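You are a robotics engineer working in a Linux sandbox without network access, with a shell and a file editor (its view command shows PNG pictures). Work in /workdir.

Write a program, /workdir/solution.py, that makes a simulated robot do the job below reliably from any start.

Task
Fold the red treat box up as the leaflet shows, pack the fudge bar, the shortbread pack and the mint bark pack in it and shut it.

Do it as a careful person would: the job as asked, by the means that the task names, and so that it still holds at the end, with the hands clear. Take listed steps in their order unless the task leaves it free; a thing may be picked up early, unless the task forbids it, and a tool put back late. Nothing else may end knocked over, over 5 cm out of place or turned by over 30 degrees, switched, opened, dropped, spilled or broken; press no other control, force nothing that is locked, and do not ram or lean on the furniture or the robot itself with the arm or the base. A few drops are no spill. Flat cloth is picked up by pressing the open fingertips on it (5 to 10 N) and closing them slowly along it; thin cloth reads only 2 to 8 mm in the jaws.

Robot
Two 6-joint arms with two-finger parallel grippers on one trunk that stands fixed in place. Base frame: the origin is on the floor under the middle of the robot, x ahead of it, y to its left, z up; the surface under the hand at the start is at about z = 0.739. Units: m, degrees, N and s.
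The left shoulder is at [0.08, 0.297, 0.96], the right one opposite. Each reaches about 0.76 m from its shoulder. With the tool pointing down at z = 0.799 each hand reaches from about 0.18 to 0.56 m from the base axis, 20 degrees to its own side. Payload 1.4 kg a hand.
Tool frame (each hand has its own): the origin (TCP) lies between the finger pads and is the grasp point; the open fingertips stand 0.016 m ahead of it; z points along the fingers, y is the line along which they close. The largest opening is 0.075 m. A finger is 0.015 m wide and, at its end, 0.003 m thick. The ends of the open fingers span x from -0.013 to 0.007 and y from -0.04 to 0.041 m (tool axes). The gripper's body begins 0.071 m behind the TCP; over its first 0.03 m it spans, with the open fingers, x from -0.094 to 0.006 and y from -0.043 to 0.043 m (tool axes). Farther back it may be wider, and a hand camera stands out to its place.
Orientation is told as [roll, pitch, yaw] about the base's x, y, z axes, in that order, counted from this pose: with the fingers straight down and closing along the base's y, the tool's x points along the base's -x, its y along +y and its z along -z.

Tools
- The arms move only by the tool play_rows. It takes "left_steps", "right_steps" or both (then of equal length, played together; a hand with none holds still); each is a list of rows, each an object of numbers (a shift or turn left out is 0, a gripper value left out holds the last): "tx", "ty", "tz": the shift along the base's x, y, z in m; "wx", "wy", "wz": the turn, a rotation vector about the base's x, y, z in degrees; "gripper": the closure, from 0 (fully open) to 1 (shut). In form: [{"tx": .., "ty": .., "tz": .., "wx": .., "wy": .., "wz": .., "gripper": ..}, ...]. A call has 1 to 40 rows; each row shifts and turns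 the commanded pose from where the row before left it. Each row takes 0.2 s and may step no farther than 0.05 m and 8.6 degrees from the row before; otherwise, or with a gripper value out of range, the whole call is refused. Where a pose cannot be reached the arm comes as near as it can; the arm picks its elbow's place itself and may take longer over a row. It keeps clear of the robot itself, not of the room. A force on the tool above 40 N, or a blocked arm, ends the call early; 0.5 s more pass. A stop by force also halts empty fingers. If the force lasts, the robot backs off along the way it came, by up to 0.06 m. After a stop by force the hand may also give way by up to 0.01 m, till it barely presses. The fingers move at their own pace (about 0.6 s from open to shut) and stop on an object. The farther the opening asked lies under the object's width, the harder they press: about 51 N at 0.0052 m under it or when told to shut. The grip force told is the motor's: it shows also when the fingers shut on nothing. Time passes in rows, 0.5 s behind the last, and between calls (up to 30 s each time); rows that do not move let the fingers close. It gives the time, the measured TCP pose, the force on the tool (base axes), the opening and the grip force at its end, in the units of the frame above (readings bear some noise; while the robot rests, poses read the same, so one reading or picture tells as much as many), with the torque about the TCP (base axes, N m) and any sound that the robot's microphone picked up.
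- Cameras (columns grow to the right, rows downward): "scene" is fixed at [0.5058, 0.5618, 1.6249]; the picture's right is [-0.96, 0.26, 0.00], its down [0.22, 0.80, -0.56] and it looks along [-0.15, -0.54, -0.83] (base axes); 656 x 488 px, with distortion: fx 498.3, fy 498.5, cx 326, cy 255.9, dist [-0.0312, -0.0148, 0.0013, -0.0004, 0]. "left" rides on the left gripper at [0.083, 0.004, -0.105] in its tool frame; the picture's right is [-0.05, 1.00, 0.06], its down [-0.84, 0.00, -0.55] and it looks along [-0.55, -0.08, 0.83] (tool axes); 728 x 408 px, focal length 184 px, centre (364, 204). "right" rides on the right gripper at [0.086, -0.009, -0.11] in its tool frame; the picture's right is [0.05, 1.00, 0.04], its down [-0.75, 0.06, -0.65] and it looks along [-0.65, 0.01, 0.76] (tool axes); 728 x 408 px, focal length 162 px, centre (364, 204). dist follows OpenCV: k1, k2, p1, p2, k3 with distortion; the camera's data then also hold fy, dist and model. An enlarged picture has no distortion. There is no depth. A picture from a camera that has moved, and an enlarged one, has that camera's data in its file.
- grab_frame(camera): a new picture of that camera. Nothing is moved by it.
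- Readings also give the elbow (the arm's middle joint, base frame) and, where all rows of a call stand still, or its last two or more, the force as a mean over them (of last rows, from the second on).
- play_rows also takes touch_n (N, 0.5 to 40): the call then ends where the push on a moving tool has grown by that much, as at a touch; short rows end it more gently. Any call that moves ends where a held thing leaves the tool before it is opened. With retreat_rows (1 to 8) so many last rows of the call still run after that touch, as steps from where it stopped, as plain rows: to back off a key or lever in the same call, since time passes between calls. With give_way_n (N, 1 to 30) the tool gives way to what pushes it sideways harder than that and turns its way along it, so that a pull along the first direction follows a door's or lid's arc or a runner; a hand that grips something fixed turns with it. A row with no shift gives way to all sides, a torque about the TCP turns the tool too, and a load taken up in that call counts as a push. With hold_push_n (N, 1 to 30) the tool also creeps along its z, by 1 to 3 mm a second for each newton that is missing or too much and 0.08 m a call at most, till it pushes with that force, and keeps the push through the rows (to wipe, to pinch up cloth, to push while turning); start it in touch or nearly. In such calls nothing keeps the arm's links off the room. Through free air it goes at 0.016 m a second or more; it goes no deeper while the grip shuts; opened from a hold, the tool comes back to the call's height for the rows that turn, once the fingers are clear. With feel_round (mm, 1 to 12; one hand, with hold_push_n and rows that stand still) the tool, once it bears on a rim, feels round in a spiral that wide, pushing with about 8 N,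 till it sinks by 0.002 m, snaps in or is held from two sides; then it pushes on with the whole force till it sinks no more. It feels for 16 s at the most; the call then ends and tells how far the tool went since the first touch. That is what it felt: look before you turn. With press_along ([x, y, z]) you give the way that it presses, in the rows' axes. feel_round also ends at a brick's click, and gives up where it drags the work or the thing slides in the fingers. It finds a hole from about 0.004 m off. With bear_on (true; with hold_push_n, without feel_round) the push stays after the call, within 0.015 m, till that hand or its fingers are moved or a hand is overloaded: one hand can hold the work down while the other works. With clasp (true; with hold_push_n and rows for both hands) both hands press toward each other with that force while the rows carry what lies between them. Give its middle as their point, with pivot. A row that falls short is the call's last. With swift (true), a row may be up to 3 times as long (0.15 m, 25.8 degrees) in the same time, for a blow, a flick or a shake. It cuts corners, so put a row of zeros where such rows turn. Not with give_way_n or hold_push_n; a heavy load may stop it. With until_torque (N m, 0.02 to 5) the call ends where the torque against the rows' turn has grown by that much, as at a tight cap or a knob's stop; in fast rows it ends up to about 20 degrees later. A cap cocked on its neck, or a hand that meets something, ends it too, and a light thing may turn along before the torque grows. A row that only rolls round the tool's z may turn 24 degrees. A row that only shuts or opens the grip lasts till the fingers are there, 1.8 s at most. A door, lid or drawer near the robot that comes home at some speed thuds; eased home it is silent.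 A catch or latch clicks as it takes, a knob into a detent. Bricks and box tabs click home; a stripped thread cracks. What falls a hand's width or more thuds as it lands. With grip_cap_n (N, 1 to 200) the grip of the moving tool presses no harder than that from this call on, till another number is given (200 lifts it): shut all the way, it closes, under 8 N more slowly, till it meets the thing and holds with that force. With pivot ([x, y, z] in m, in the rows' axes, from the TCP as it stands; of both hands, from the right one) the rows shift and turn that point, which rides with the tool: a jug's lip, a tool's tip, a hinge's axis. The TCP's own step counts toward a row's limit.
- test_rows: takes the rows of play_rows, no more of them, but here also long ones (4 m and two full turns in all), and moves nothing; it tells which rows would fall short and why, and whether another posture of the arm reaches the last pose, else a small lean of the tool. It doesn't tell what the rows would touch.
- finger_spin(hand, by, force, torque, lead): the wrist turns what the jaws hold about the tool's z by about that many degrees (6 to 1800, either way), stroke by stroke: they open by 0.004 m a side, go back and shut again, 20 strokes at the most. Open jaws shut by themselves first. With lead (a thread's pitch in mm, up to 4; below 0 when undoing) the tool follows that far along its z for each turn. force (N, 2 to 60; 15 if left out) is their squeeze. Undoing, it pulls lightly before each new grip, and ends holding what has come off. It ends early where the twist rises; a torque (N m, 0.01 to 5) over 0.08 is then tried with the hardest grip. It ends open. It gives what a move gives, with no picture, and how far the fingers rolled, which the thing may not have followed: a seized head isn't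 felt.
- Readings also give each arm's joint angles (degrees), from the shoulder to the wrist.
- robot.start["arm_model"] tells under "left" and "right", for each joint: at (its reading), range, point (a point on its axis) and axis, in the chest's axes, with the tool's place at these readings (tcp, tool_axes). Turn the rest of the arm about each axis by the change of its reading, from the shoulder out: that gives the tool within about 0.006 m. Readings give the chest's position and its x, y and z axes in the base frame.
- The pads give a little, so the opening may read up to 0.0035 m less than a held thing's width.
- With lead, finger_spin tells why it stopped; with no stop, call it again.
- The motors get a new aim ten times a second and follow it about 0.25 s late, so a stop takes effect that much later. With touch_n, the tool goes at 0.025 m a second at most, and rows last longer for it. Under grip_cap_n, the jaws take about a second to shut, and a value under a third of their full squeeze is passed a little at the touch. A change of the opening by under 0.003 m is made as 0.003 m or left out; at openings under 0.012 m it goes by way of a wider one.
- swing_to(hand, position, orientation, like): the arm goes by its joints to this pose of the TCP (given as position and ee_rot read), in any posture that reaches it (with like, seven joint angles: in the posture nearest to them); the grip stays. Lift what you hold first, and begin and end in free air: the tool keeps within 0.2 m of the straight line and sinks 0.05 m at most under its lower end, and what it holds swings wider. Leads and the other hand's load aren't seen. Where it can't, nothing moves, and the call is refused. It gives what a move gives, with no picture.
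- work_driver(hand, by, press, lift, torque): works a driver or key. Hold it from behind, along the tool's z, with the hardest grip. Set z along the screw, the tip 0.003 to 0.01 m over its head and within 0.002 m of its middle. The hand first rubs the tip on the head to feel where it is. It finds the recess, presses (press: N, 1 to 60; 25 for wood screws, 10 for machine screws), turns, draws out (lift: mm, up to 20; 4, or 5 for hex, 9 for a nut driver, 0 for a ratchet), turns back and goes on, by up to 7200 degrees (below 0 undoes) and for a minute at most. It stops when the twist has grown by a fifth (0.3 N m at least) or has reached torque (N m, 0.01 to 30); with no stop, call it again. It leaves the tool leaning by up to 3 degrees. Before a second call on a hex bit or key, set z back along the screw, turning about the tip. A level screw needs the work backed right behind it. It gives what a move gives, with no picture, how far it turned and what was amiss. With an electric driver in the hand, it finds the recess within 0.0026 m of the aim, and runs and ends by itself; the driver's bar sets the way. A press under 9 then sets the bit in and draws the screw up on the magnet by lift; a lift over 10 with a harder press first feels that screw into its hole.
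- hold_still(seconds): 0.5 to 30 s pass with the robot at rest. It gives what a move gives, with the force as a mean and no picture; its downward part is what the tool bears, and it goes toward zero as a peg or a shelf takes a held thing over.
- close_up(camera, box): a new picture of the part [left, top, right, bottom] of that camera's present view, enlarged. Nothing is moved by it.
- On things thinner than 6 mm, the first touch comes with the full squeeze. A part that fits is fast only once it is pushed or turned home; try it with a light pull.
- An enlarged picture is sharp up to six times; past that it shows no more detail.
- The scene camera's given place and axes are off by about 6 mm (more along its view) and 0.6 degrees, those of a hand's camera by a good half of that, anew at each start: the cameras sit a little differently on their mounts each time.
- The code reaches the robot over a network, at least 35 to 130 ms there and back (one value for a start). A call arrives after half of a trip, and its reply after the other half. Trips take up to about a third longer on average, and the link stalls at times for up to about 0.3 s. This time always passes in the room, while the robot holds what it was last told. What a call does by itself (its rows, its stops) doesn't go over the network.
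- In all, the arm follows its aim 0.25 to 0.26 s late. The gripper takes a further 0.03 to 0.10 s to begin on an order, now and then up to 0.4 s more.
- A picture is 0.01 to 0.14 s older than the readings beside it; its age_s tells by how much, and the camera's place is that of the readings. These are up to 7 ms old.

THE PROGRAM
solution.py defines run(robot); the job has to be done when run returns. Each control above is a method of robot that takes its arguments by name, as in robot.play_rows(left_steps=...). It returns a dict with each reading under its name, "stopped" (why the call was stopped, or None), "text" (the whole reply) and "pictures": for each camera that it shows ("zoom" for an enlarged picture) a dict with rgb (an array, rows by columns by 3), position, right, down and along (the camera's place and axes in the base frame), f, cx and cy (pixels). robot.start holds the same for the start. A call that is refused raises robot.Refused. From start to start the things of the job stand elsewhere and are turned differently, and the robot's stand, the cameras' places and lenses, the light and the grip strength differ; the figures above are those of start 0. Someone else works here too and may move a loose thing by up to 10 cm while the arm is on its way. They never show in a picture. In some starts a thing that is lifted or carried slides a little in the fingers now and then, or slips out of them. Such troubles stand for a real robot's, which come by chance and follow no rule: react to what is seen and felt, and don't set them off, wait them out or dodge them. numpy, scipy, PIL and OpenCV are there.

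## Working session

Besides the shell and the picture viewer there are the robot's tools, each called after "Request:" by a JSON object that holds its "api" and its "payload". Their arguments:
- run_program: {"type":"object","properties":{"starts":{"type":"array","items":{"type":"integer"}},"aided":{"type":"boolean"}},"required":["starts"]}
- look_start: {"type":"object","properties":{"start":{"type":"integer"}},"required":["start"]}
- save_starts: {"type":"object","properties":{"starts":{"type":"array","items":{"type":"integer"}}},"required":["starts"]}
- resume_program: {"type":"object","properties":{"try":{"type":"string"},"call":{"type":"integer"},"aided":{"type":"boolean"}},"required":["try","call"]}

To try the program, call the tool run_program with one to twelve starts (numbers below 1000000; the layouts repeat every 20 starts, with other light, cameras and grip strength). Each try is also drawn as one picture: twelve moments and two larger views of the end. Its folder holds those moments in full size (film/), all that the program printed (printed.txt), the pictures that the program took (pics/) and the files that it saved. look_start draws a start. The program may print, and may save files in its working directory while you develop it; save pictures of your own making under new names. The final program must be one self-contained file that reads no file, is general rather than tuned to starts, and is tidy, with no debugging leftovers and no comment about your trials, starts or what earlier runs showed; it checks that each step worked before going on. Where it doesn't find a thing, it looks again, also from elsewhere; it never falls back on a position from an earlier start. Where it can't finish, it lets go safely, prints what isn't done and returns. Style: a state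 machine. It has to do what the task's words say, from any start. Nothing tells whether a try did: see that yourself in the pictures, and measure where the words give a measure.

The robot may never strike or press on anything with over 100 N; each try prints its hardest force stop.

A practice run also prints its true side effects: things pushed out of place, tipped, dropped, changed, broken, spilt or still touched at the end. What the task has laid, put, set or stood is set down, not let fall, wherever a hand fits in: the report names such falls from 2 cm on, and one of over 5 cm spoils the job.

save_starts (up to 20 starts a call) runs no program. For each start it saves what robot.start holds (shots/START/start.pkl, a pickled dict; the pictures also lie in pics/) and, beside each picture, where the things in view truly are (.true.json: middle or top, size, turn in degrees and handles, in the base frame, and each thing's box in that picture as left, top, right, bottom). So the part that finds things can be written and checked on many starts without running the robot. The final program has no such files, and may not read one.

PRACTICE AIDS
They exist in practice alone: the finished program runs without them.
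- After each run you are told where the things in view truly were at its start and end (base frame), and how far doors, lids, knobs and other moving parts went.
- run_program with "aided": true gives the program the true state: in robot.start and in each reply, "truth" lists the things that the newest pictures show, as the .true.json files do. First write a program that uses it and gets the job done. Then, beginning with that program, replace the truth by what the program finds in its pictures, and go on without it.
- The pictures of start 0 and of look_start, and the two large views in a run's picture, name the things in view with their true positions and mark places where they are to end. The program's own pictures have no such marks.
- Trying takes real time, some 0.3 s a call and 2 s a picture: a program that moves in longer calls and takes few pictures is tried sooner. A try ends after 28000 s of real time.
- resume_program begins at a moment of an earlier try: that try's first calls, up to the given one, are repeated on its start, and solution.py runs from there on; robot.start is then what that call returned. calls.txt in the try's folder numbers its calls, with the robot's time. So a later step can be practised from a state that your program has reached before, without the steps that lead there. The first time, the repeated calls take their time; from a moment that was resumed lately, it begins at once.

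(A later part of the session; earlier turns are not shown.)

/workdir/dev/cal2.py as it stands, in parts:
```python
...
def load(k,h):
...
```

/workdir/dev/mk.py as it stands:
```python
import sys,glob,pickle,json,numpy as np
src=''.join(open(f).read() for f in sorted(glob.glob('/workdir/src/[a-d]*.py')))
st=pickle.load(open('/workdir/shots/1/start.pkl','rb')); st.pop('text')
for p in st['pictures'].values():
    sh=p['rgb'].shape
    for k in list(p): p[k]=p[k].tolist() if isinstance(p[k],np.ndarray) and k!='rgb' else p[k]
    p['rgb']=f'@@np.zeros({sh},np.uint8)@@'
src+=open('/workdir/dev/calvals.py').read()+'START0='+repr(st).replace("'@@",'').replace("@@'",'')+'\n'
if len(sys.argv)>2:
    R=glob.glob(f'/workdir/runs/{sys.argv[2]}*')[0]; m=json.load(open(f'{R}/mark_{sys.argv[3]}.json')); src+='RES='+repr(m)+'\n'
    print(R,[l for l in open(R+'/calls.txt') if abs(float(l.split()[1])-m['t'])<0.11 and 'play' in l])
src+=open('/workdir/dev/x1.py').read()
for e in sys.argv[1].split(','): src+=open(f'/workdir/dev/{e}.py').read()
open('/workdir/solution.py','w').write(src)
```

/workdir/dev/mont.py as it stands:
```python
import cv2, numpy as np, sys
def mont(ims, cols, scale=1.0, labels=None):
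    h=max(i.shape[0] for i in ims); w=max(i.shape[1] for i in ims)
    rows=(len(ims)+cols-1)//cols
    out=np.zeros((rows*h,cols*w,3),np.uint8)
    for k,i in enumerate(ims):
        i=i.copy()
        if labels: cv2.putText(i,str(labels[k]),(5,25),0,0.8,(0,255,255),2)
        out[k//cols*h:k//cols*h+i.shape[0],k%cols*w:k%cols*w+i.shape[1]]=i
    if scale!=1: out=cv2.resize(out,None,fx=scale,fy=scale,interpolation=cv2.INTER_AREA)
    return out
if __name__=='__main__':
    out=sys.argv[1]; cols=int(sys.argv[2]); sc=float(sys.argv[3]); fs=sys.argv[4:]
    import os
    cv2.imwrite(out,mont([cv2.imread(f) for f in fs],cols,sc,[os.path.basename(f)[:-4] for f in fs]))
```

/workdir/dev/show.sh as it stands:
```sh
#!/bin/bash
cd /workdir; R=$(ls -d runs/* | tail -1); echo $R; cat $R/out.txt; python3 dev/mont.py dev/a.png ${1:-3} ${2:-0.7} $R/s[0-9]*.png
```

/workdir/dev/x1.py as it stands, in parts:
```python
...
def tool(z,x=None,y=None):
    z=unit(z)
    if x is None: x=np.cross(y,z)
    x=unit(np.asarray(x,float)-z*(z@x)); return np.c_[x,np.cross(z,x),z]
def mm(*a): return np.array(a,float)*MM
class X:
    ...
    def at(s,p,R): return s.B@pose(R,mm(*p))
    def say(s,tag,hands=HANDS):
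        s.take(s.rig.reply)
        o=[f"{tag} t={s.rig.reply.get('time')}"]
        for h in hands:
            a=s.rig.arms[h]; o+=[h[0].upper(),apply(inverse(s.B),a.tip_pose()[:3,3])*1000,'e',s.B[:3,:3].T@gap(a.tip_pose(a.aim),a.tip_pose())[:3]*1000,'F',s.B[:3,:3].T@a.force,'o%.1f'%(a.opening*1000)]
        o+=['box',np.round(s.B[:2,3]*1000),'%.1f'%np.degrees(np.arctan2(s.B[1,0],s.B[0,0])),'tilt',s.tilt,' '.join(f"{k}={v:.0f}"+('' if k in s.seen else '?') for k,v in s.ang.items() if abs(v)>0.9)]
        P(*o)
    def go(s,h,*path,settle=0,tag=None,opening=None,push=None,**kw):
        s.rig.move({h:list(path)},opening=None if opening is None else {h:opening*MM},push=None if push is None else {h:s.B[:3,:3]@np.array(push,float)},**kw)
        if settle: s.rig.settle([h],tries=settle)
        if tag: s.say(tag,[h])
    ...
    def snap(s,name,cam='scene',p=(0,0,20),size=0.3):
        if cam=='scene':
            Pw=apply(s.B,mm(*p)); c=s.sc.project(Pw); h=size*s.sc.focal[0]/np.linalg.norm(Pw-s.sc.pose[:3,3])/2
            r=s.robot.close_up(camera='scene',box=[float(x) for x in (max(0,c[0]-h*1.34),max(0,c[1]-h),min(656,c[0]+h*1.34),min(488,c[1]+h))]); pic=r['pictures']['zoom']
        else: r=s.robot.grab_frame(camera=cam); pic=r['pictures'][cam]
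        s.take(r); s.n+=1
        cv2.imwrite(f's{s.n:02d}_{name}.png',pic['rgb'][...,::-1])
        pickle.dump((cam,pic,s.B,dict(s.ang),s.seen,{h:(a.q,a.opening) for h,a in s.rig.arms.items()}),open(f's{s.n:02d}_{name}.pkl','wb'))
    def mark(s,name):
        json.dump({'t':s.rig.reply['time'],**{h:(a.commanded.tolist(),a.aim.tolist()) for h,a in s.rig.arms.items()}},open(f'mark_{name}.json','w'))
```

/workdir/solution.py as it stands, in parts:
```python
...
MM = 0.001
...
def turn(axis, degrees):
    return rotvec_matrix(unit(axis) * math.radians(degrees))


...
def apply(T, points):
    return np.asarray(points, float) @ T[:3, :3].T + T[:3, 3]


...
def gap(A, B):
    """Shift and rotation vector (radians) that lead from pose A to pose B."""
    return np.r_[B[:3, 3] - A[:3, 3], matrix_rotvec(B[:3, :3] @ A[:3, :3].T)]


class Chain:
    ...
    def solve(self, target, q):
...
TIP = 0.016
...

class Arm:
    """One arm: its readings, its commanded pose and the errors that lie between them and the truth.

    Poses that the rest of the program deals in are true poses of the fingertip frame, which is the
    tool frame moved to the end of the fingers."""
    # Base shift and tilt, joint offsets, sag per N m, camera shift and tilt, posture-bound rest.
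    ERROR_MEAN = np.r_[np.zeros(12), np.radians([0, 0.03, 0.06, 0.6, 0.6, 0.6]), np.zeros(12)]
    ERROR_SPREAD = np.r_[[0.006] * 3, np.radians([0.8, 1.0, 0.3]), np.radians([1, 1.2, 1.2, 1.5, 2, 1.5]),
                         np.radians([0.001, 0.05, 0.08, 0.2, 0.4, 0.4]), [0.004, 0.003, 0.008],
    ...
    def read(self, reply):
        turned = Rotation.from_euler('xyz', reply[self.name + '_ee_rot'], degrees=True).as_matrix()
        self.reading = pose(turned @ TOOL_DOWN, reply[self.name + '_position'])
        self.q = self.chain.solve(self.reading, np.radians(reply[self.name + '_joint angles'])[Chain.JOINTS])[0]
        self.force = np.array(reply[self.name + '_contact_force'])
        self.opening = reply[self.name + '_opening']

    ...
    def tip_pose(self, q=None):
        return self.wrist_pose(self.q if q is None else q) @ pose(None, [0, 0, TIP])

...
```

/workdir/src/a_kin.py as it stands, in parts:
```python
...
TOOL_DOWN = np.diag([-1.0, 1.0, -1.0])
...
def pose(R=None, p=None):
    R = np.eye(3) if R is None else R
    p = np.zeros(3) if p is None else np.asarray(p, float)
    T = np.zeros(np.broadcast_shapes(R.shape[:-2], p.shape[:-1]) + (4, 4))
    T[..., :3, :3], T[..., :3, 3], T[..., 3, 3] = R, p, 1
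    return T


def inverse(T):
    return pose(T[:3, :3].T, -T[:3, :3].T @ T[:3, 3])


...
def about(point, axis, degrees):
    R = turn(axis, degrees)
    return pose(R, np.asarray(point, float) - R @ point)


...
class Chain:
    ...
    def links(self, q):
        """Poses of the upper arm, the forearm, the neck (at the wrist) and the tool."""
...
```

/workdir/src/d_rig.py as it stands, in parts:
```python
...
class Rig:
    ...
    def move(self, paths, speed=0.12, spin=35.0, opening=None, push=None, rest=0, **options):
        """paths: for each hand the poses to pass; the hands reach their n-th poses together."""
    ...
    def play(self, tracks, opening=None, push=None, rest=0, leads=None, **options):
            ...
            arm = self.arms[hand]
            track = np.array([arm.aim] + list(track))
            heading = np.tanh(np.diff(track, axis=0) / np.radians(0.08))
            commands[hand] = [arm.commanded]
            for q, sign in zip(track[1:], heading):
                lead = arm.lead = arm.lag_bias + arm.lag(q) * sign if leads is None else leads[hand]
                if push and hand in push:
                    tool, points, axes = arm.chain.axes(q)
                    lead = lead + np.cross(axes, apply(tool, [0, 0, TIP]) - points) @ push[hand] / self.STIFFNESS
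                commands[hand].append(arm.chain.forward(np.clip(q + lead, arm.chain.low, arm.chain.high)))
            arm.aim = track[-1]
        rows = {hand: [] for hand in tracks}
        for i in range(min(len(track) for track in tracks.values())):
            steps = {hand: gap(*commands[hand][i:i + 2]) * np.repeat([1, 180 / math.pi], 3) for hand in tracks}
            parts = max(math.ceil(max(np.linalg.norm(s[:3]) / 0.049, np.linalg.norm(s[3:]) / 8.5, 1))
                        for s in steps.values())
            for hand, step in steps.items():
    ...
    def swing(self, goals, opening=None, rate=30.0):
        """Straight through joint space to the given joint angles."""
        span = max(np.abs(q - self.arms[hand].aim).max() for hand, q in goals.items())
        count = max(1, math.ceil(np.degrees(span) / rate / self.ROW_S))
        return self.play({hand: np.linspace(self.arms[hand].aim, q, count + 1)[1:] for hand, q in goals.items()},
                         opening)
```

```bash
cd /workdir && python3 - <<'E'
s=open('src/c_arm.py').read()
s=s.replace('''class Arm:''','''# The arm as capsules, in mm: link, two ends, radius.
LIMBS = np.array([(3, 7, 0, 12, -50, 0, -59, 8), (3, 3, 56, -83, 3, -56, -83, 6), (3, -92, 64, -76, -92, -64, -76, 8),
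                  (3, -45, 0, -120, -45, 0, -168, 31), (3, -8, 0, -118, 98, 0, -122, 10),
                  (2, 27, 0, 14, 73, 0, -4, 32), (2, 72, 0, 22, -3, 0, 62, 31), (2, 9, 1, 62, 9, -1, 62, 48),
                  (1, 30, 0, 61, 250, 0, 55, 33), (0, 0, 0, 0, 0, 0, 264, 36)])
TRUNK_FRONT = 0.172


def segment_distance(a0, a1, b0, b1):
    u, v, w = a1 - a0, b1 - b0, a0 - b0
    uu, uv, vv, uw, vw = ((x * y).sum(-1) for x, y in ((u, u), (u, v), (v, v), (u, w), (v, w)))
    s = np.clip((uv * vw - vv * uw) / (uu * vv - uv * uv + 1e-14), 0, 1)
    t = np.clip((uv * s + vw) / vv, 0, 1)
    s = np.clip((uv * t - uw) / uu, 0, 1)
    return np.linalg.norm(w + s[..., None] * u - t[..., None] * v, axis=-1)


def limb_ends(chain, q):
    """Both ends of every capsule, shaped (..., capsule, 2, 3)."""
    frames = np.stack(chain.links(q), axis=-3)[..., LIMBS[:, 0], :, :]
    ends = LIMBS[:, 1:7].reshape(-1, 2, 3) * MM
    return ends @ np.swapaxes(frames[..., :3, :3], -1, -2) + frames[..., None, :3, 3]


def arms_clearance(one, other):
    a, b = one[..., :, None, :, :], other[..., None, :, :, :]
    distance = segment_distance(a[..., 0, :], a[..., 1, :], b[..., 0, :], b[..., 1, :])
    return (distance - (LIMBS[:, 7, None] + LIMBS[:, 7]) * MM).min(axis=(-1, -2))


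def trunk_clearance(ends):
    hand = ends[..., :8, :, :]
    front = TRUNK_FRONT - np.clip(hand[..., 2] - 0.9, 0, 0.02)
    return (hand[..., 0] - LIMBS[:8, 7, None] * MM - front + np.maximum(np.abs(hand[..., 1]) - 0.42, 0) * 3).min(axis=(-1, -2))


class Arm:''')
open('src/c_arm.py','w').write(s)
s=open('src/d_rig.py').read()
s=s.replace("""apply(tool, [0, 0, TIP]) - points) @ push[hand] /""","""apply(tool, [0, push[hand][3] if len(push[hand]) > 3 else 0, TIP]) - points) @ push[hand][:3] /""")
open('src/d_rig.py','w').write(s)
s=open('dev/x1.py').read()
s=s.replace("{h:s.B[:3,:3]@np.array(push,float)}","{h:np.r_[s.B[:3,:3]@np.array(push[:3],float),np.array(push[3:])*MM]}")
s=s.replace("'o%.1f'%(a.opening*1000)]","'o%.1f/%.0fN'%(a.opening*1000,s.rig.reply[h+'_gripper_force']),'r',s.B[:3,:3].T@gap(a.tip_pose(a.aim),a.tip_pose())[3:]*57.3]")
open('dev/x1.py','w').write(s)
E
cat > dev/dry.py <<'E'
"dry run of solution.py (experiments): kinematics and clearance only"
import pickle,os,sys,numpy as np
os.makedirs('/tmp/dry',exist_ok=True); G={}; exec(compile(open('/workdir/solution.py').read(),'/workdir/solution.py','exec'),G); os.chdir('/tmp/dry')
from scipy.spatial.transform import Rotation
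class R:
    def __init__(s):
        s.start=pickle.load(open('/workdir/shots/1/start.pkl','rb')); s.start['truth']=[{'name':'red treat box','centre':[0.365,0.037,0.74],'yaw':-179,'tilt':0}]
        s.A={h:G['Arm'](h,s.start) for h in G['HANDS']}; s.T={h:a.reading.copy() for h,a in s.A.items()}; s.n=0; s.w=[9,9,9]
    def play_rows(s,**k):
        s.n+=1; w=[9,9,9]
        for i in range(max(len(k.get(h+'_steps',[])) for h in s.T)):
            for h in s.T:
                if h+'_steps' in k:
                    r=k[h+'_steps'][i]; s.T[h][:3,3]+=[r.get(a,0) for a in('tx','ty','tz')]; s.T[h][:3,:3]=G['rotvec_matrix'](np.radians([r.get(a,0) for a in('wx','wy','wz')]))@s.T[h][:3,:3]
            Q={h:s.A[h].chain.solve(s.T[h]) for h in s.T}; E=[G['limb_ends'](s.A[h].chain,Q[h][0]) for h in s.T]
            w=np.minimum(w,[min(q[1] for q in Q.values()),G['arms_clearance'](*E),min(G['trunk_clearance'](e) for e in E)])
        if w[0]<0.02 or w[1]<0.01 or w[2]<0.003: print('call',s.n,'room %.1f deg arms %.0f trunk %.0f'%(w[0]*57.3,w[1]*1000,w[2]*1000))
        r=dict(s.start,stopped=None,text='')
        for h,T in s.T.items(): r[h+'_position']=T[:3,3].tolist(); r[h+'_ee_rot']=Rotation.from_matrix(T[:3,:3]@G['TOOL_DOWN']).as_euler('xyz',degrees=True).tolist()
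        return r
    def hold_still(s,**k): return s.play_rows(left_steps=[{}])
    def close_up(s,**k): return {'pictures':{'zoom':s.start['pictures']['scene']}}
    def grab_frame(s,**k): return s.start
G['run'](R()); print('dry ok')
E
cat > dev/e6.py <<'E'

def run(robot):
    x=X(robot); x.say('start')
    h='left'; R=tool([0,0,-1],x=[0,1,0]); v=-20   # tool y = +u: finger A (+y) is inside
    def hand(psi,w,z=1.5,ua=-78.5):
        Rr=turn([0,1,0],psi)@R
        return x.at(np.array([ua,v,z])-Rr[:,1]*w/2,Rr)
    x.swing(h,hand(-2.5,70,50,-72),opening=70)
    x.go(h,hand(-2.5,70,10,-72),settle=2,tag='above')
    x.go(h,hand(-3,70,1.5,-72),speed=0.02,push=(0,0,-4),tag='touch')
    x.go(h,hand(-3,57),opening=0,push=(0,0,-4),grip_cap_n=9,rest=8,tag='pinch')
    x.go(h,hand(-3,57),push=(0,0,-18,28),tag='press')
    x.snap('touch',p=(-110,v,20),size=0.2); x.snap('touch','left')
    for a in (3,8,14,22,30,40,50):
        x.go(h,hand(a,x.rig.arms[h].opening*1000),spin=15,push=(0,0,-18,28),tag=f'up{a}')
    x.snap('up',p=(-110,v,20),size=0.2); x.snap('up','left')
    x.go(h,hand(50,66),opening=66,push=(0,0,-6,33),rest=3,tag='open')
    x.mark('up')
    for i in range(2):
        x.rig.reply=robot.hold_still(seconds=10); x.say('wait',[])
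E
python3 dev/mk.py e6; python3 dev/dry.py
```

```text
NOTE 0.0 None ['']
NOTE 0.0 None ['']
NOTE 0.0 None ['']
NOTE 0.0 None ['']
NOTE 0.0 None ['']
NOTE 0.0 None ['']
NOTE 0.0 None ['']
NOTE 0.0 None ['']
NOTE 0.0 None ['']
NOTE 0.0 None ['']Traceback (most recent call last):
  File "/workdir/dev/dry.py", line 24, in <module>
    G['run'](R()); print('dry ok')
    ~~~~~~~~^^^^^
  File "/workdir/solution.py", line 524, in run
    x.go(h,hand(a,x.rig.arms[h].opening*1000),spin=15,push=(0,0,-18,28),tag=f'up{a}')
    ~~~~^^^^^^^^^^^^^^^^^^^^^^^^^^^^^^^^^^^^^^^^^^^^^^^^^^^^^^^^^^^^^^^^^^^^^^^^^^^^^
  File "/workdir/solution.py", line 492, in go
    s.rig.move({h:list(path)},opening=None if opening is None else {h:opening*MM},push=None if push is None else {h:np.r_[s.B[:3,:3]@np.array(push[:3],float),np.array(push[3:])*MM]},**kw)
    ~~~~~~~~~~^^^^^^^^^^^^^^^^^^^^^^^^^^^^^^^^^^^^^^^^^^^^^^^^^^^^^^^^^^^^^^^^^^^^^^^^^^^^^^^^^^^^^^^^^^^^^^^^^^^^^^^^^^^^^^^^^^^^^^^^^^^^^^^^^^^^^^^^^^^^^^^^^^^^^^^^^^^^^^^^^^^^^^^^^^^^^
  File "/workdir/solution.py", line 378, in move
    raise Trouble(f'the {hand} hand cannot reach {np.round(T[:3, 3], 3).tolist()} {np.degrees(q)}')
Trouble: the left hand cannot reach [0.479, 0.059, 0.752] [ 29.5  42.4  99.3  23.2  99.6 117.6]
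```

```bash
cd /workdir && sed -i "s/x=\[0,1,0\]); v=-20/x=[0,-1,0]); v=-20/; s/-Rr\[:,1\]\*w/+Rr[:,1]*w/; s/,28)/,-28)/; s/,33)/,-33)/" dev/e6.py && sed -i "s/text='')/text='time')/" dev/dry.py && python3 dev/mk.py e6; python3 dev/dry.py 2>&1 | tail -5
```

```text
dry ok
```

Request:
{"api": "run_program", "payload": {"starts": [1], "aided": true}}

```text
start 1: the program crashed; ended at 22 s after 19 calls; force stops 0; side effects: treat box left side is still touched; picture: runs/013_start1/film.png
truly, at the start (base frame, m): red treat box middle [0.365, 0.037, 0.74], turned -179.0 degrees; fudge bar middle [0.206, 0.441, 0.749], turned -117.0 degrees; red treat box inside top [0.365, 0.035, 0.742], turned -179.0 degrees; shortbread pack middle [0.525, 0.138, 0.748], turned -92.0 degrees; mint bark pack middle [0.586, -0.322, 0.748], turned 9.0 degrees; red treat box wall top middle [0.363, 0.181, 0.74], turned to -0.0 degrees (shut 90.0, open 0.0); red treat box front wall middle [0.363, 0.153, 0.74], turned to -0.0 degrees (shut 90.0, open 0.0); red treat box inner wall middle [0.362, 0.208, 0.74], turned to 0.0 degrees (shut 90.0, open 0.0); red treat box right front ear middle [0.252, 0.153, 0.74], turned to -0.0 degrees (shut 90.0, open 0.0); red treat box left front ear middle [0.474, 0.156, 0.74], turned to -0.0 degrees (shut 90.0, open 0.0); red treat box right back ear middle [0.255, -0.081, 0.74], turned to 0.0 degrees (shut 90.0, open 0.0); red treat box right side middle [0.253, 0.035, 0.74], turned to 0.0 degrees (shut 90.0, open 0.0); red treat box back wall middle [0.366, -0.08, 0.74], turned to -0.0 degrees (shut 90.0, open 0.0); red treat box left side middle [0.476, 0.038, 0.74], turned to 0.0 degrees (shut 90.0, open 0.0);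 red treat box right lid wing middle [0.267, -0.195, 0.74], turned to 0.0 degrees (shut 90.0, open 0.0); red treat box lid middle [0.368, -0.191, 0.74], turned to 0.0 degrees (shut 90.0, open 0.0)
truly, at the end (base frame, m): red treat box middle [0.317, 0.018, 0.74], turned -174.0 degrees; fudge bar middle [0.206, 0.441, 0.749], turned -117.0 degrees; red treat box inside top [0.317, 0.016, 0.742], turned -174.0 degrees; shortbread pack middle [0.525, 0.138, 0.748], turned -92.0 degrees; mint bark pack middle [0.586, -0.322, 0.748], turned 9.0 degrees; red treat box left side middle [0.427, 0.029, 0.74], turned to -0.0 degrees (shut 90.0, open 0.0); red treat box left front ear middle [0.415, 0.146, 0.74], turned to 0.1 degrees (shut 90.0, open 0.0); red treat box left back ear middle [0.439, -0.086, 0.74], turned to 0.5 degrees (shut 90.0, open 0.0); red treat box front wall middle [0.305, 0.134, 0.74], turned to 0.0 degrees (shut 90.0, open 0.0); red treat box wall top middle [0.302, 0.161, 0.74], turned to 0.0 degrees (shut 90.0, open 0.0); red treat box back wall middle [0.328, -0.098, 0.74], turned to 0.0 degrees (shut 90.0, open 0.0); red treat box inner wall middle [0.299, 0.189, 0.74], turned to 0.0 degrees (shut 90.0, open 0.0); red treat box right side middle [0.206, 0.007, 0.74], turned to 0.0 degrees (shut 90.0, open 0.0); red treat box right front ear middle [0.194, 0.124, 0.74], turned to 0.0 degrees (shut 90.0, open 0.0); red treat box left lid wing middle [0.441, -0.201, 0.74], turned to 0.0 degrees (shut 90.0, open 0.0); red treat box right back ear middle [0.218, -0.108, 0.74], turned to 0.2 degrees (shut 90.0, open 0.0)
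truly, parts that move: red treat box wall top turns from 90 (shut) to 0 (open) degrees: -0 at the start, -0 to -0 on the way, 0 at the end; red treat box front wall turns from 90 (shut) to 0 (open) degrees: -0 at the start, -0 to -0 on the way, 0 at the end; red treat box inner wall turns from 90 (shut) to 0 (open) degrees: 0 at the start, 0 to 0 on the way, 0 at the end; red treat box right front ear turns from 90 (shut) to 0 (open) degrees: -0 at the start, -0 to -0 on the way, 0 at the end; red treat box left front ear turns from 90 (shut) to 0 (open) degrees: -0 at the start, -0 to 0.1 on the way, 0.1 at the end; red treat box right back ear turns from 90 (shut) to 0 (open) degrees: 0 at the start, 0 to 0.2 on the way, 0.2 at the end; red treat box right side turns from 90 (shut) to 0 (open) degrees: 0 at the start, 0 to 0 on the way, 0 at the end; red treat box back wall turns from 90 (shut) to 0 (open) degrees: -0 at the start, -0 to -0 on the way, 0 at the end
NOTE 21.9 None ['left hand out of reach, approached as far as the arm can: row 3 (row 3: the arm would meet the other arm; short by 0.014 m and 1.0 degrees)']
Traceback (most recent call last):
  File "solution.py", line 526, in run
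    x.go(h,hand(50,66),opening=66,push=(0,0,-6,-33),rest=3,tag='open')
    ~~~~^^^^^^^^^^^^^^^^^^^^^^^^^^^^^^^^^^^^^^^^^^^^^^^^^^^^^^^^^^^^^^
  File "solution.py", line 492, in go
    s.rig.move({h:list(path)},opening=None if opening is None else {h:opening*MM},push=None if push is None else {h:np.r_[s.B[:3,:3]@np.array(push[:3],float),np.array(push[3:])*MM]},**kw)
    ~~~~~~~~~~^^^^^^^^^^^^^^^^^^^^^^^^^^^^^^^^^^^^^^^^^^^^^^^^^^^^^^^^^^^^^^^^^^^^^^^^^^^^^^^^^^^^^^^^^^^^^^^^^^^^^^^^^^^^^^^^^^^^^^^^^^^^^^^^^^^^^^^^^^^^^^^^^^^^^^^^^^^^^^^^^^^^^^^^^^^^^
  File "solution.py", line 380, in move
    return self.play(tracks, opening, push, rest, **options)
           ~~~~~~~~~^^^^^^^^^^^^^^^^^^^^^^^^^^^^^^^^^^^^^^^^
  File "solution.py", line 418, in play
    raise Trouble('a hand fell short of its path')
<run_path>.Trouble: a hand fell short of its path
```

```bash
cd /workdir && dev/show.sh 2 0.8; cat $(ls -d runs/* | tail -1)/printed.txt
```

```text
runs/013_start1
start t=0.0 L [ 11.7 -138.6 193.8] e [0. 0. 0.] F [ 0.1 -0.2 -0.6] o75.0/0N r [0. 0. 0.] R [ 95.4 87.8 233.7] e [0. 0. 0.] F [-0.4 0.4 0.7] o75.0/0N r [0. 0. 0.] box [365. 37.] -179.1 tilt 0 
above t=6.2 L [-109. -18.7 7.7] e [-1.9 1.2 -0.7] F [-7. 6.3 -0.9] o70.0/0N r [0.2 0.3 0.2] box [365. 37.] -179.1 tilt 0 
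touch t=7.4 L [-106.8 -17.6 -1.3] e [ 0.1 2.4 -0.9] F [11.2 -7.8 5.1] o70.0/0N r [0.6 0. 0.2] box [365. 37.] -179.1 tilt 0 
pinch t=9.9 L [-116.8 -18.7 0. ] e [0.4 1.7 0. ] F [ 1.3 -0.1 0.6] o38.3/1N r [0.4 0. 0.2] box [355. 35.] -178.3 tilt 0 
press t=10.7 L [-119.1 -16.2 -1.1] e [-8.8 3.7 -1.1] F [-7.2 4.3 12.9] o28.6/8N r [ 1.2 1.3 -0.6] box [351. 35.] -178.3 tilt 0 
up3 t=12.8 L [-107.2 -16.1 -0.2] e [-14.7 3.7 -2.5] F [-4.1 1.4 12.7] o4.8/0N r [ 0.7 3.2 -0.4] box [352. 35.] -178.2 tilt 0 
up8 t=13.8 L [-102.1 -16.6 -0.8] e [-21.6 3.5 -2.6] F [-6.2 1.9 11.3] o0.0/22N r [ 0.9 3.8 -0.5] box [352. 35.] -178.2 tilt 0 
up14 t=15.0 L [-102.3 -16.1 -0.8] e [-23.8 3.9 -2.3] F [-7.7 2. 9.8] o0.0/22N r [ 1.3 4.4 -0.1] box [352. 35.] -178.2 tilt 0 
up22 t=16.2 L [-102. -16.2 -0.9] e [-19.8 4.7 -2.4] F [-8.2 1.7 8.7] o0.0/22N r [2.1 3.3 0.2] box [349. 33.] -177.9 tilt 0 
up30 t=17.4 L [-101.2 -15.3 -1.3] e [-16.8 5.8 -2.8] F [-7.8 1. 8.4] o0.0/21N r [3. 2.7 0.3] box [343. 31.] -177.3 tilt 0 
up40 t=18.9 L [-100.4 -14.6 -2. ] e [-14.5 7.2 -3.5] F [-4.3 -1.7 14.1] o0.0/22N r [3.6 1.8 0. ] box [336. 28.] -176.7 tilt 0 
up50 t=20.4 L [-100. -13.9 -1.9] e [-12.3 8.5 -3.4] F [-5.5 -1.8 14.2] o0.0/22N r [4.8 1.2 0.3] box [328. 23.] -175.4 tilt 0 
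NOTE 21.9 None ['left hand out of reach, approached as far as the arm can: row 3 (row 3: the arm would meet the other arm; short by 0.014 m and 1.0 degrees)']
Traceback (most recent call last):
  File "solution.py", line 526, in run
    x.go(h,hand(50,66),opening=66,push=(0,0,-6,-33),rest=3,tag='open')
    ~~~~^^^^^^^^^^^^^^^^^^^^^^^^^^^^^^^^^^^^^^^^^^^^^^^^^^^^^^^^^^^^^^
  File "solution.py", line 492, in go
    s.rig.move({h:list(path)},opening=None if opening is None else {h:opening*MM},push=None if push is None else {h:np.r_[s.B[:3,:3]@np.array(push[:3],float),np.array(push[3:])*MM]},**kw)
    ~~~~~~~~~~^^^^^^^^^^^^^^^^^^^^^^^^^^^^^^^^^^^^^^^^^^^^^^^^^^^^^^^^^^^^^^^^^^^^^^^^^^^^^^^^^^^^^^^^^^^^^^^^^^^^^^^^^^^^^^^^^^^^^^^^^^^^^^^^^^^^^^^^^^^^^^^^^^^^^^^^^^^^^^^^^^^^^^^^^^^^^
  File "solution.py", line 380, in move
    return self.play(tracks, opening, push, rest, **options)
           ~~~~~~~~~^^^^^^^^^^^^^^^^^^^^^^^^^^^^^^^^^^^^^^^^
  File "solution.py", line 418, in play
    raise Trouble('a hand fell short of its path')
<run_path>.Trouble: a hand fell short of its path
```

View /workdir/dev/a.png

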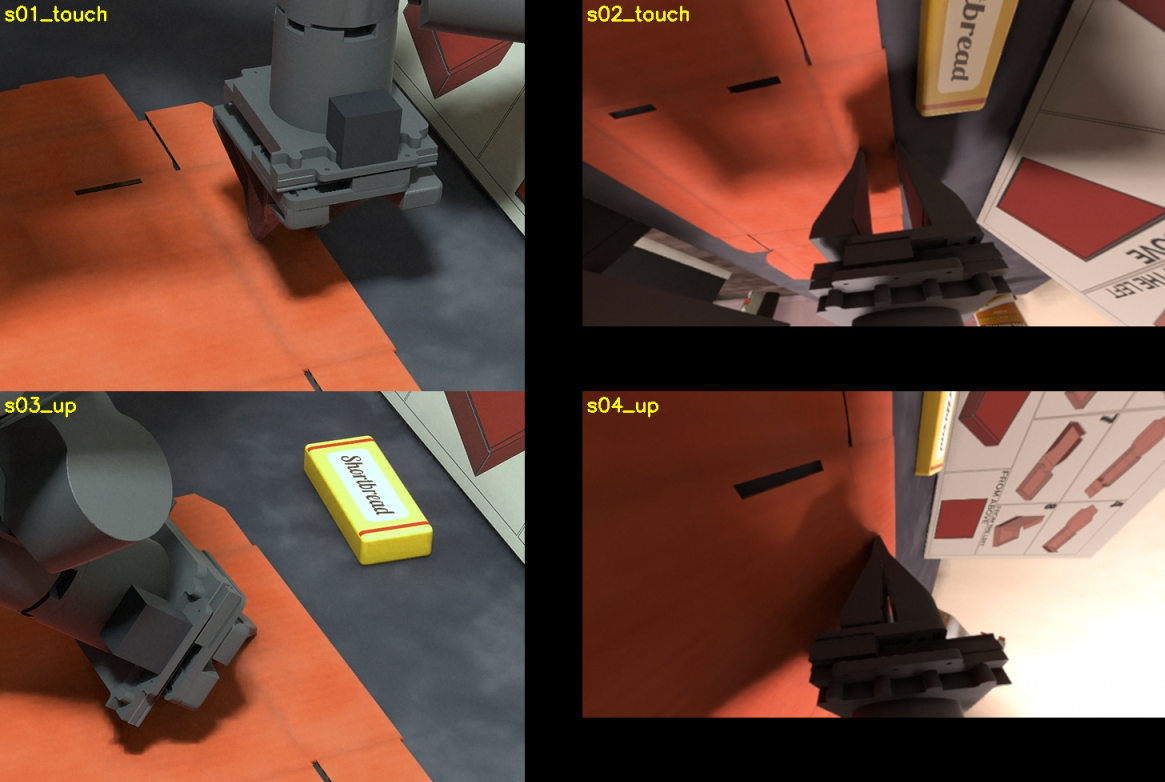

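```bash
cd /workdir && cat > dev/e6.py <<'E'

def run(robot):
    x=X(robot); x.say('start'); B=x.B.copy()
    x.rig.move({'right':[pose(TOOL_DOWN,[0.33,-0.33,0.9])]})
    h='left'; R=tool([0,0,-1],x=[0,-1,0]); v=-20
    def hand(psi,w,z=0.5,ua=-72):
        Rr=turn([0,1,0],psi)@R
        return B@pose(Rr,(np.array([ua,v,z])+Rr[:,1]*w/2)*MM)
    x.swing(h,hand(-5,62,50,-80),opening=62)
    x.go(h,hand(-5,62,12,-80),settle=2)
    x.go(h,hand(-5,62,3,-80),speed=0.02,push=(0,0,-3,31),tag='touch')
    x.go(h,hand(-5,62,3,-72),speed=0.02,push=(0,0,-3,31),tag='edge')
    x.go(h,hand(-3,62),push=(0,0,-25,-28),tag='press')
    x.go(h,hand(-3,62),opening=0,push=(0,0,-25,-28),grip_cap_n=7,rest=3,tag='pinch')
    x.snap('touch','left')
    for a in (1,5,10,16,22,30,40,50):
        x.go(h,hand(a,x.rig.arms[h].opening*1000),spin=15,push=(0,0,-25,-31),tag=f'up{a}')
        if x.rig.arms[h].opening<0.04: break
    x.snap('up',p=(-110,v,20),size=0.2); x.snap('up','left')
    x.go(h,hand(a,66),opening=66,push=(0,0,-10,-33),rest=3,tag='open')
    x.mark('up')
    for i in range(2):
        x.rig.reply=robot.hold_still(seconds=10); x.say('wait',[])
E
python3 dev/mk.py e6; python3 dev/dry.py 2>&1 | tail -5
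```

```text
dry ok
```

Request:
{"api": "run_program", "payload": {"starts": [1], "aided": true}}

```text
start 1: the program ran to its end; ended at 43 s after 19 calls; force stops 0; side effects: treat box is still touched; picture: runs/014_start1/film.png
truly, at the start (base frame, m): red treat box middle [0.365, 0.037, 0.74], turned -179.0 degrees; fudge bar middle [0.206, 0.441, 0.749], turned -117.0 degrees; red treat box inside top [0.365, 0.035, 0.742], turned -179.0 degrees; shortbread pack middle [0.525, 0.138, 0.748], turned -92.0 degrees; mint bark pack middle [0.586, -0.322, 0.748], turned 9.0 degrees; red treat box wall top middle [0.363, 0.181, 0.74], turned to -0.0 degrees (shut 90.0, open 0.0); red treat box front wall middle [0.363, 0.153, 0.74], turned to -0.0 degrees (shut 90.0, open 0.0); red treat box inner wall middle [0.362, 0.208, 0.74], turned to 0.0 degrees (shut 90.0, open 0.0); red treat box right front ear middle [0.252, 0.153, 0.74], turned to -0.0 degrees (shut 90.0, open 0.0); red treat box left front ear middle [0.474, 0.156, 0.74], turned to -0.0 degrees (shut 90.0, open 0.0); red treat box right back ear middle [0.255, -0.081, 0.74], turned to 0.0 degrees (shut 90.0, open 0.0); red treat box right side middle [0.253, 0.035, 0.74], turned to 0.0 degrees (shut 90.0, open 0.0); red treat box back wall middle [0.366, -0.08, 0.74], turned to -0.0 degrees (shut 90.0, open 0.0); red treat box left side middle [0.476, 0.038, 0.74], turned to 0.0 degrees (shut 90.0, open 0.0); red treat box right lid wing middle [0.267, -0.195, 0.74], turned to 0.0 degrees (shut 90.0, open 0.0); red treat box lid middle [0.368, -0.191, 0.74], turned to 0.0 degrees (shut 90.0, open 0.0)
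truly, at the end (base frame, m): red treat box middle [0.365, 0.037, 0.74], turned -179.0 degrees; fudge bar middle [0.206, 0.441, 0.749], turned -117.0 degrees; red treat box inside top [0.365, 0.035, 0.742], turned -179.0 degrees; shortbread pack middle [0.525, 0.138, 0.748], turned -92.0 degrees; mint bark pack middle [0.586, -0.322, 0.748], turned 9.0 degrees; red treat box left side middle [0.477, 0.038, 0.74], turned to 0.1 degrees (shut 90.0, open 0.0); red treat box left front ear middle [0.475, 0.155, 0.74], turned to 0.0 degrees (shut 90.0, open 0.0); red treat box left back ear middle [0.478, -0.078, 0.74], turned to 0.0 degrees (shut 90.0, open 0.0); red treat box front wall middle [0.364, 0.153, 0.74], turned to 0.0 degrees (shut 90.0, open 0.0); red treat box wall top middle [0.364, 0.181, 0.74], turned to -0.0 degrees (shut 90.0, open 0.0); red treat box back wall middle [0.367, -0.08, 0.74], turned to 0.0 degrees (shut 90.0, open 0.0); red treat box inner wall middle [0.364, 0.208, 0.74], turned to -0.0 degrees (shut 90.0, open 0.0); red treat box lid flap middle [0.369, -0.297, 0.74], turned to 0.0 degrees (shut 90.0, open 0.0); treat box leaflet middle [0.679, 0.13, 0.871], turned -88.0 degrees; red treat box right side middle [0.254, 0.035, 0.74], turned to 0.0 degrees (shut 90.0, open 0.0); red treat box lid middle [0.368, -0.191, 0.74], turned to -0.0 degrees (shut 90.0, open 0.0)
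truly, parts that move: red treat box wall top turns from 90 (shut) to 0 (open) degrees: -0 at the start, -0 to -0 on the way, -0 at the end; red treat box front wall turns from 90 (shut) to 0 (open) degrees: -0 at the start, -0 to -0 on the way, 0 at the end; red treat box inner wall turns from 90 (shut) to 0 (open) degrees: 0 at the start, 0 to 0 on the way, -0 at the end; red treat box right front ear turns from 90 (shut) to 0 (open) degrees: -0 at the start, -0 to -0 on the way, 0 at the end; red treat box left front ear turns from 90 (shut) to 0 (open) degrees: -0 at the start, -0 to -0 on the way, 0 at the end; red treat box right back ear turns from 90 (shut) to 0 (open) degrees: 0 at the start, 0 to 0 on the way, 0 at the end; red treat box right side turns from 90 (shut) to 0 (open) degrees: 0 at the start, 0 to 0 on the way, 0 at the end; red treat box back wall turns from 90 (shut) to 0 (open) degrees: -0 at the start, -0 to -0 on the way, 0 at the end
```

```bash
cd /workdir && dev/show.sh 2 0.8
```

```text
runs/014_start1
start t=0.0 L [ 11.7 -138.6 193.8] e [0. 0. 0.] F [ 0.1 -0.2 -0.6] o75.0/0N r [0. 0. 0.] R [ 95.4 87.8 233.7] e [0. 0. 0.] F [-0.4 0.4 0.7] o75.0/0N r [0. 0. 0.] box [365. 37.] -179.1 tilt 0 
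touch t=10.7 L [-110.2 -21. -0. ] e [ 0.7 -0.9 -0.3] F [-0.8 0. 7.3] o61.8/0N r [-0.1 -0.1 0.3] box [365. 37.] -179.2 tilt 0 
edge t=11.8 L [-109.3 -20.1 0.6] e [-6.4 -0. 0.3] F [-10.9 6.7 1.5] o62.0/1N r [0.4 0.7 0.2] box [365. 37.] -179.2 tilt 0 
press t=12.8 L [-107.6 -19.5 -3. ] e [-4.6 0.5 -1.9] F [-8.3 4.2 19.4] o61.6/0N r [ 0.3 0.4 -0.3] box [365. 37.] -179.2 tilt 0 
pinch t=14.8 L [-105.1 -20.1 -4.2] e [-2.1 0. -3. ] F [-2.2 0.2 21. ] o56.3/7N r [ 0.2 -0.1 -0.2] box [365. 37.] -179.2 tilt 0 
up1 t=16.0 L [-104.6 -19.7 -1.3] e [-4.4 0.4 -2.3] F [-6.7 2.6 19. ] o56.1/6N r [ 0.6 -0. -0.2] box [365. 37.] -179.2 tilt 0 side-=5
up5 t=17.0 L [-104. -19.8 0.6] e [-4. 0.4 -2.3] F [-5.9 2.4 19.2] o56.1/4N r [ 0.7 0.1 -0.3] box [365. 37.] -179.2 tilt 0 side-=10
up10 t=18.1 L [-102.8 -20.1 2.5] e [-3.1 0. -2.9] F [-4.9 2. 20.5] o55.9/5N r [ 0.9 -0.3 -0.4] box [365. 37.] -179.2 tilt 0 side-=15
up16 t=19.7 L [-93.6 -19.7 3. ] e [ 4.7 0.7 -5.2] F [-1.1 -0.3 21.5] o35.6/0N r [ 0.8 -1.1 0.1] box [365. 37.] -179.3 tilt 0 
open t=21.4 L [-109.3 -21.7 9.7] e [-6.8 -1.2 0.1] F [ 4.2 -3.3 9.7] o65.6/0N r [-0.1 1.4 0.5] box [366. 37.] -179.4 tilt 0 
wait t=32.0 box [366. 37.] -179.3 tilt 0 
wait t=42.7 box [365. 37.] -179.3 tilt 0 
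```

```bash
cd /workdir && sed -i 's/-25,/-34,/g; s/grip_cap_n=7/grip_cap_n=14/' dev/e6.py && python3 dev/mk.py e6
```

```text
(no output)
```

Request:
{"api": "run_program", "payload": {"starts": [1], "aided": true}}

```text
start 1: the program ran to its end; ended at 48 s after 23 calls; force stops 0; side effects: treat box is still touched; picture: runs/015_start1/film.png
truly, at the start (base frame, m): red treat box middle [0.365, 0.037, 0.74], turned -179.0 degrees; fudge bar middle [0.206, 0.441, 0.749], turned -117.0 degrees; red treat box inside top [0.365, 0.035, 0.742], turned -179.0 degrees; shortbread pack middle [0.525, 0.138, 0.748], turned -92.0 degrees; mint bark pack middle [0.586, -0.322, 0.748], turned 9.0 degrees; red treat box wall top middle [0.363, 0.181, 0.74], turned to -0.0 degrees (shut 90.0, open 0.0); red treat box front wall middle [0.363, 0.153, 0.74], turned to -0.0 degrees (shut 90.0, open 0.0); red treat box inner wall middle [0.362, 0.208, 0.74], turned to 0.0 degrees (shut 90.0, open 0.0); red treat box right front ear middle [0.252, 0.153, 0.74], turned to -0.0 degrees (shut 90.0, open 0.0); red treat box left front ear middle [0.474, 0.156, 0.74], turned to -0.0 degrees (shut 90.0, open 0.0); red treat box right back ear middle [0.255, -0.081, 0.74], turned to 0.0 degrees (shut 90.0, open 0.0); red treat box right side middle [0.253, 0.035, 0.74], turned to 0.0 degrees (shut 90.0, open 0.0); red treat box back wall middle [0.366, -0.08, 0.74], turned to -0.0 degrees (shut 90.0, open 0.0); red treat box left side middle [0.476, 0.038, 0.74], turned to 0.0 degrees (shut 90.0, open 0.0); red treat box right lid wing middle [0.267, -0.195, 0.74], turned to 0.0 degrees (shut 90.0, open 0.0); red treat box lid middle [0.368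, -0.191, 0.74], turned to 0.0 degrees (shut 90.0, open 0.0)
truly, at the end (base frame, m): red treat box middle [0.36, 0.035, 0.74], turned -179.0 degrees; fudge bar middle [0.206, 0.441, 0.749], turned -117.0 degrees; red treat box inside top [0.36, 0.033, 0.742], turned -179.0 degrees; shortbread pack middle [0.525, 0.138, 0.748], turned -92.0 degrees; mint bark pack middle [0.586, -0.322, 0.748], turned 9.0 degrees; red treat box left side middle [0.469, 0.037, 0.75], turned to 24.5 degrees (shut 90.0, open 0.0); red treat box left front ear middle [0.467, 0.154, 0.75], turned to -0.0 degrees (shut 90.0, open 0.0); red treat box front wall middle [0.359, 0.151, 0.74], turned to 0.1 degrees (shut 90.0, open 0.0); red treat box left back ear middle [0.471, -0.079, 0.75], turned to 0.0 degrees (shut 90.0, open 0.0); red treat box wall top middle [0.358, 0.179, 0.74], turned to -0.0 degrees (shut 90.0, open 0.0); red treat box back wall middle [0.362, -0.081, 0.74], turned to 0.0 degrees (shut 90.0, open 0.0); red treat box inner wall middle [0.358, 0.207, 0.74], turned to -0.0 degrees (shut 90.0, open 0.0); red treat box lid flap middle [0.365, -0.299, 0.74], turned to 0.0 degrees (shut 90.0, open 0.0); red treat box right side middle [0.249, 0.033, 0.74], turned to 0.0 degrees (shut 90.0, open 0.0); red treat box lid middle [0.364, -0.192, 0.74], turned to -0.0 degrees (shut 90.0, open 0.0); red treat box right front ear middle [0.248, 0.151, 0.74], turned to 0.0 degrees (shut 90.0, open 0.0)
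truly, parts that move: red treat box wall top turns from 90 (shut) to 0 (open) degrees: -0 at the start, -0 to -0 on the way, -0 at the end; red treat box front wall turns from 90 (shut) to 0 (open) degrees: -0 at the start, -0 to 0.1 on the way, 0.1 at the end; red treat box inner wall turns from 90 (shut) to 0 (open) degrees: 0 at the start, 0 to 0 on the way, -0 at the end; red treat box right front ear turns from 90 (shut) to 0 (open) degrees: -0 at the start, -0 to -0 on the way, 0 at the end; red treat box left front ear turns from 90 (shut) to 0 (open) degrees: -0 at the start, -0 to -0 on the way, -0 at the end; red treat box right back ear turns from 90 (shut) to 0 (open) degrees: 0 at the start, 0 to 0 on the way, 0 at the end; red treat box right side turns from 90 (shut) to 0 (open) degrees: 0 at the start, 0 to 0 on the way, 0 at the end; red treat box back wall turns from 90 (shut) to 0 (open) degrees: -0 at the start, -0 to 0.1 on the way, 0 at the end
```

```bash
cd /workdir && dev/show.sh 2 0.8
```

```text
runs/015_start1
start t=0.0 L [ 11.7 -138.6 193.8] e [0. 0. 0.] F [ 0.1 -0.2 -0.6] o75.0/0N r [0. 0. 0.] R [ 95.4 87.8 233.7] e [0. 0. 0.] F [-0.4 0.4 0.7] o75.0/0N r [0. 0. 0.] box [365. 37.] -179.1 tilt 0 
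touch t=10.5 L [-107.4 -22.4 0.1] e [ 3.5 -2.3 -0.2] F [ 9.4 -6.1 6.9] o61.8/0N r [-0.5 -0.9 0.3] box [365. 37.] -179.2 tilt 0 
edge t=11.5 L [-106.7 -21.5 0.9] e [-3.8 -1.4 0.6] F [-10.2 5.4 1.5] o62.0/0N r [0.1 0.5 0.2] box [365. 37.] -179.2 tilt 0 
press t=12.7 L [-102.9 -21.9 -5.9] e [ 0.1 -1.8 -4.8] F [-7.5 3.6 26. ] o61.6/0N r [-0.3 -0.3 0. ] box [365. 37.] -179.2 tilt 0 
pinch t=14.2 L [-101.4 -22.4 -7.5] e [ 1.6 -2.3 -6.4] F [ 0.6 -1.1 27.8] o58.3/11N r [-0.5 -0.7 0. ] box [365. 37.] -179.2 tilt 0 
up1 t=15.3 L [-101.4 -22. -3.8] e [-0.1 -1.9 -4.8] F [-6.9 2.1 27. ] o58.1/11N r [ 0.4 -0.9 0. ] box [365. 37.] -179.2 tilt 0 side-=5
up5 t=16.4 L [-100.7 -21.7 -2. ] e [ 0.3 -1.6 -5. ] F [-5.4 1.7 26.1] o57.9/9N r [ 0.6 -1. 0. ] box [365. 37.] -179.2 tilt 0 side-=10
up10 t=17.9 L [-99.9 -22. 0.4] e [ 0.7 -1.8 -5.1] F [-6.7 1.6 28.4] o57.4/15N r [ 0.7 -1.2 -0.2] box [365. 37.] -179.2 tilt 0 side-=15
up16 t=19.0 L [-98. -22.1 1.3] e [ 1.7 -2. -7.1] F [-4.5 -0.3 29.4] o57.0/12N r [ 1.1 -2. -0.3] box [365. 37.] -179.2 tilt 0 side-=22
up22 t=20.0 L [-95.7 -22.5 1.9] e [ 2.7 -2.4 -9.3] F [-4. -1.4 29.1] o56.3/9N r [ 1. -2.3 -0.5] box [365. 37.] -179.2 tilt 0 side-=29
up30 t=21.3 L [-93.2 -22.5 4.4] e [ 3.2 -2.4 -10.2] F [-1.9 -2.4 29.9] o55.0/9N r [ 1. -2. -0.7] box [365. 37.] -179.2 tilt 0 side-=39
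up40 t=22.8 L [-94.9 -21.9 6.6] e [ -1.1 -1.6 -11.6] F [-4.1 -4.4 26.4] o47.5/7N r [ 2.1 -0.5 -0.5] box [364. 37.] -179.2 tilt 0 side-=47
up50 t=24.4 L [-93.9 -20.4 8.2] e [ -5.3 -0.1 -10.5] F [ 1.3 -3.8 32.7] o44.7/9N r [ 2.4 1. -1. ] box [363. 36.] -179.1 tilt 0 side-=56
open t=26.5 L [-107. -19.6 26.9] e [-9.7 2. 1.1] F [-0.7 -0.7 2.4] o65.1/0N r [ 1.8 1.8 -0.1] box [361. 35.] -179.1 tilt 0 side-=24
wait t=37.1 box [360. 35.] -179.2 tilt 0 side-=24
wait t=47.8 box [360. 35.] -179.2 tilt 0 side-=24
```

```bash
cd /workdir && cat > dev/e8.py <<'E'

def run(robot):
    x=X(robot); x.say('start',[]); B=x.B.copy()
    h='left'; R=tool([0,0,-1],x=[0,-1,0]); v=-20; arm=x.rig.arms[h]
    def hand(psi,w,z=0.5,ua=-78):
        Rr=turn([0,1,0],psi)@R
        return B@pose(Rr,(np.array([ua,v,z])+Rr[:,1]*w/2)*MM)
    for rep,angles in enumerate([(15,30,45,55),(10,20,30)]):
        x.go(h,hand(30,66,10),hand(0,66,10),settle=1); B=x.B.copy()
        x.go(h,hand(0,66),speed=0.02,push=(0,0,-4,-33))
        x.go(h,hand(0,66),push=(0,0,-30,-33),tag='press')
        x.go(h,hand(0,54 if rep==0 else 38),opening=0,push=(0,0,-30,-25),grip_cap_n=14,rest=3,speed=0.015,tag='pinch')
        for a in angles:
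            w=arm.opening*1000
            x.go(h,hand(a,w),spin=15,push=(0,0,-30,-w/2),tag=f'up{a}')
        x.snap('up','left')
        w=arm.opening*1000+30
        x.go(h,hand(a,w),opening=w,push=(0,0,-6,-w/2),rest=3,tag='open')
    x.mark('up')
    for a in (40,50,60):
        B=x.B.copy()
        x.go(h,hand(10,40,12,-70),hand(0,0,12,-86.5),opening=45)
        x.go(h,hand(0,0,6,-86.5),opening=0,rest=5,tag='clamp')
        T=hand(0,0,6,-86.5)
        x.go(h,*[B@about(mm(-86.5,0,0),[0,1,0],b)@inverse(B)@T for b in (a/2,a)],spin=20,push=(0,0,-3),tag=f'over{a}')
        x.snap('over','left')
        x.go(h,*[B@about(mm(-86.5,0,0),[0,1,0],b)@inverse(B)@T for b in (a/2,0)],opening=60,spin=30,tag='free')
E
python3 dev/mk.py e8 015 up; python3 dev/dry.py 2>&1 | tail -5
```

```text
/workdir/runs/015_start1 ['21 26.5 s play_rows\n']
call 27 room 7.0 deg arms 3 trunk 7
call 28 room 7.0 deg arms -6 trunk 7
call 30 room 7.0 deg arms -1 trunk 7
call 31 room 7.0 deg arms 3 trunk 7
dry ok
```

```bash
cd /workdir && sed -i "s/s.T={h:a.reading.copy() for/s.T={h:np.array(G['RES'][h][0]) if 'RES' in G else a.reading.copy() for/; s/^G\['run'\](R())/r_=R()\nif 'RES' in G: r_.start.pop('arm_model')\nG['run'](r_)/" dev/dry.py && python3 dev/dry.py 2>&1 | tail -5
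```

```text
dry ok
```

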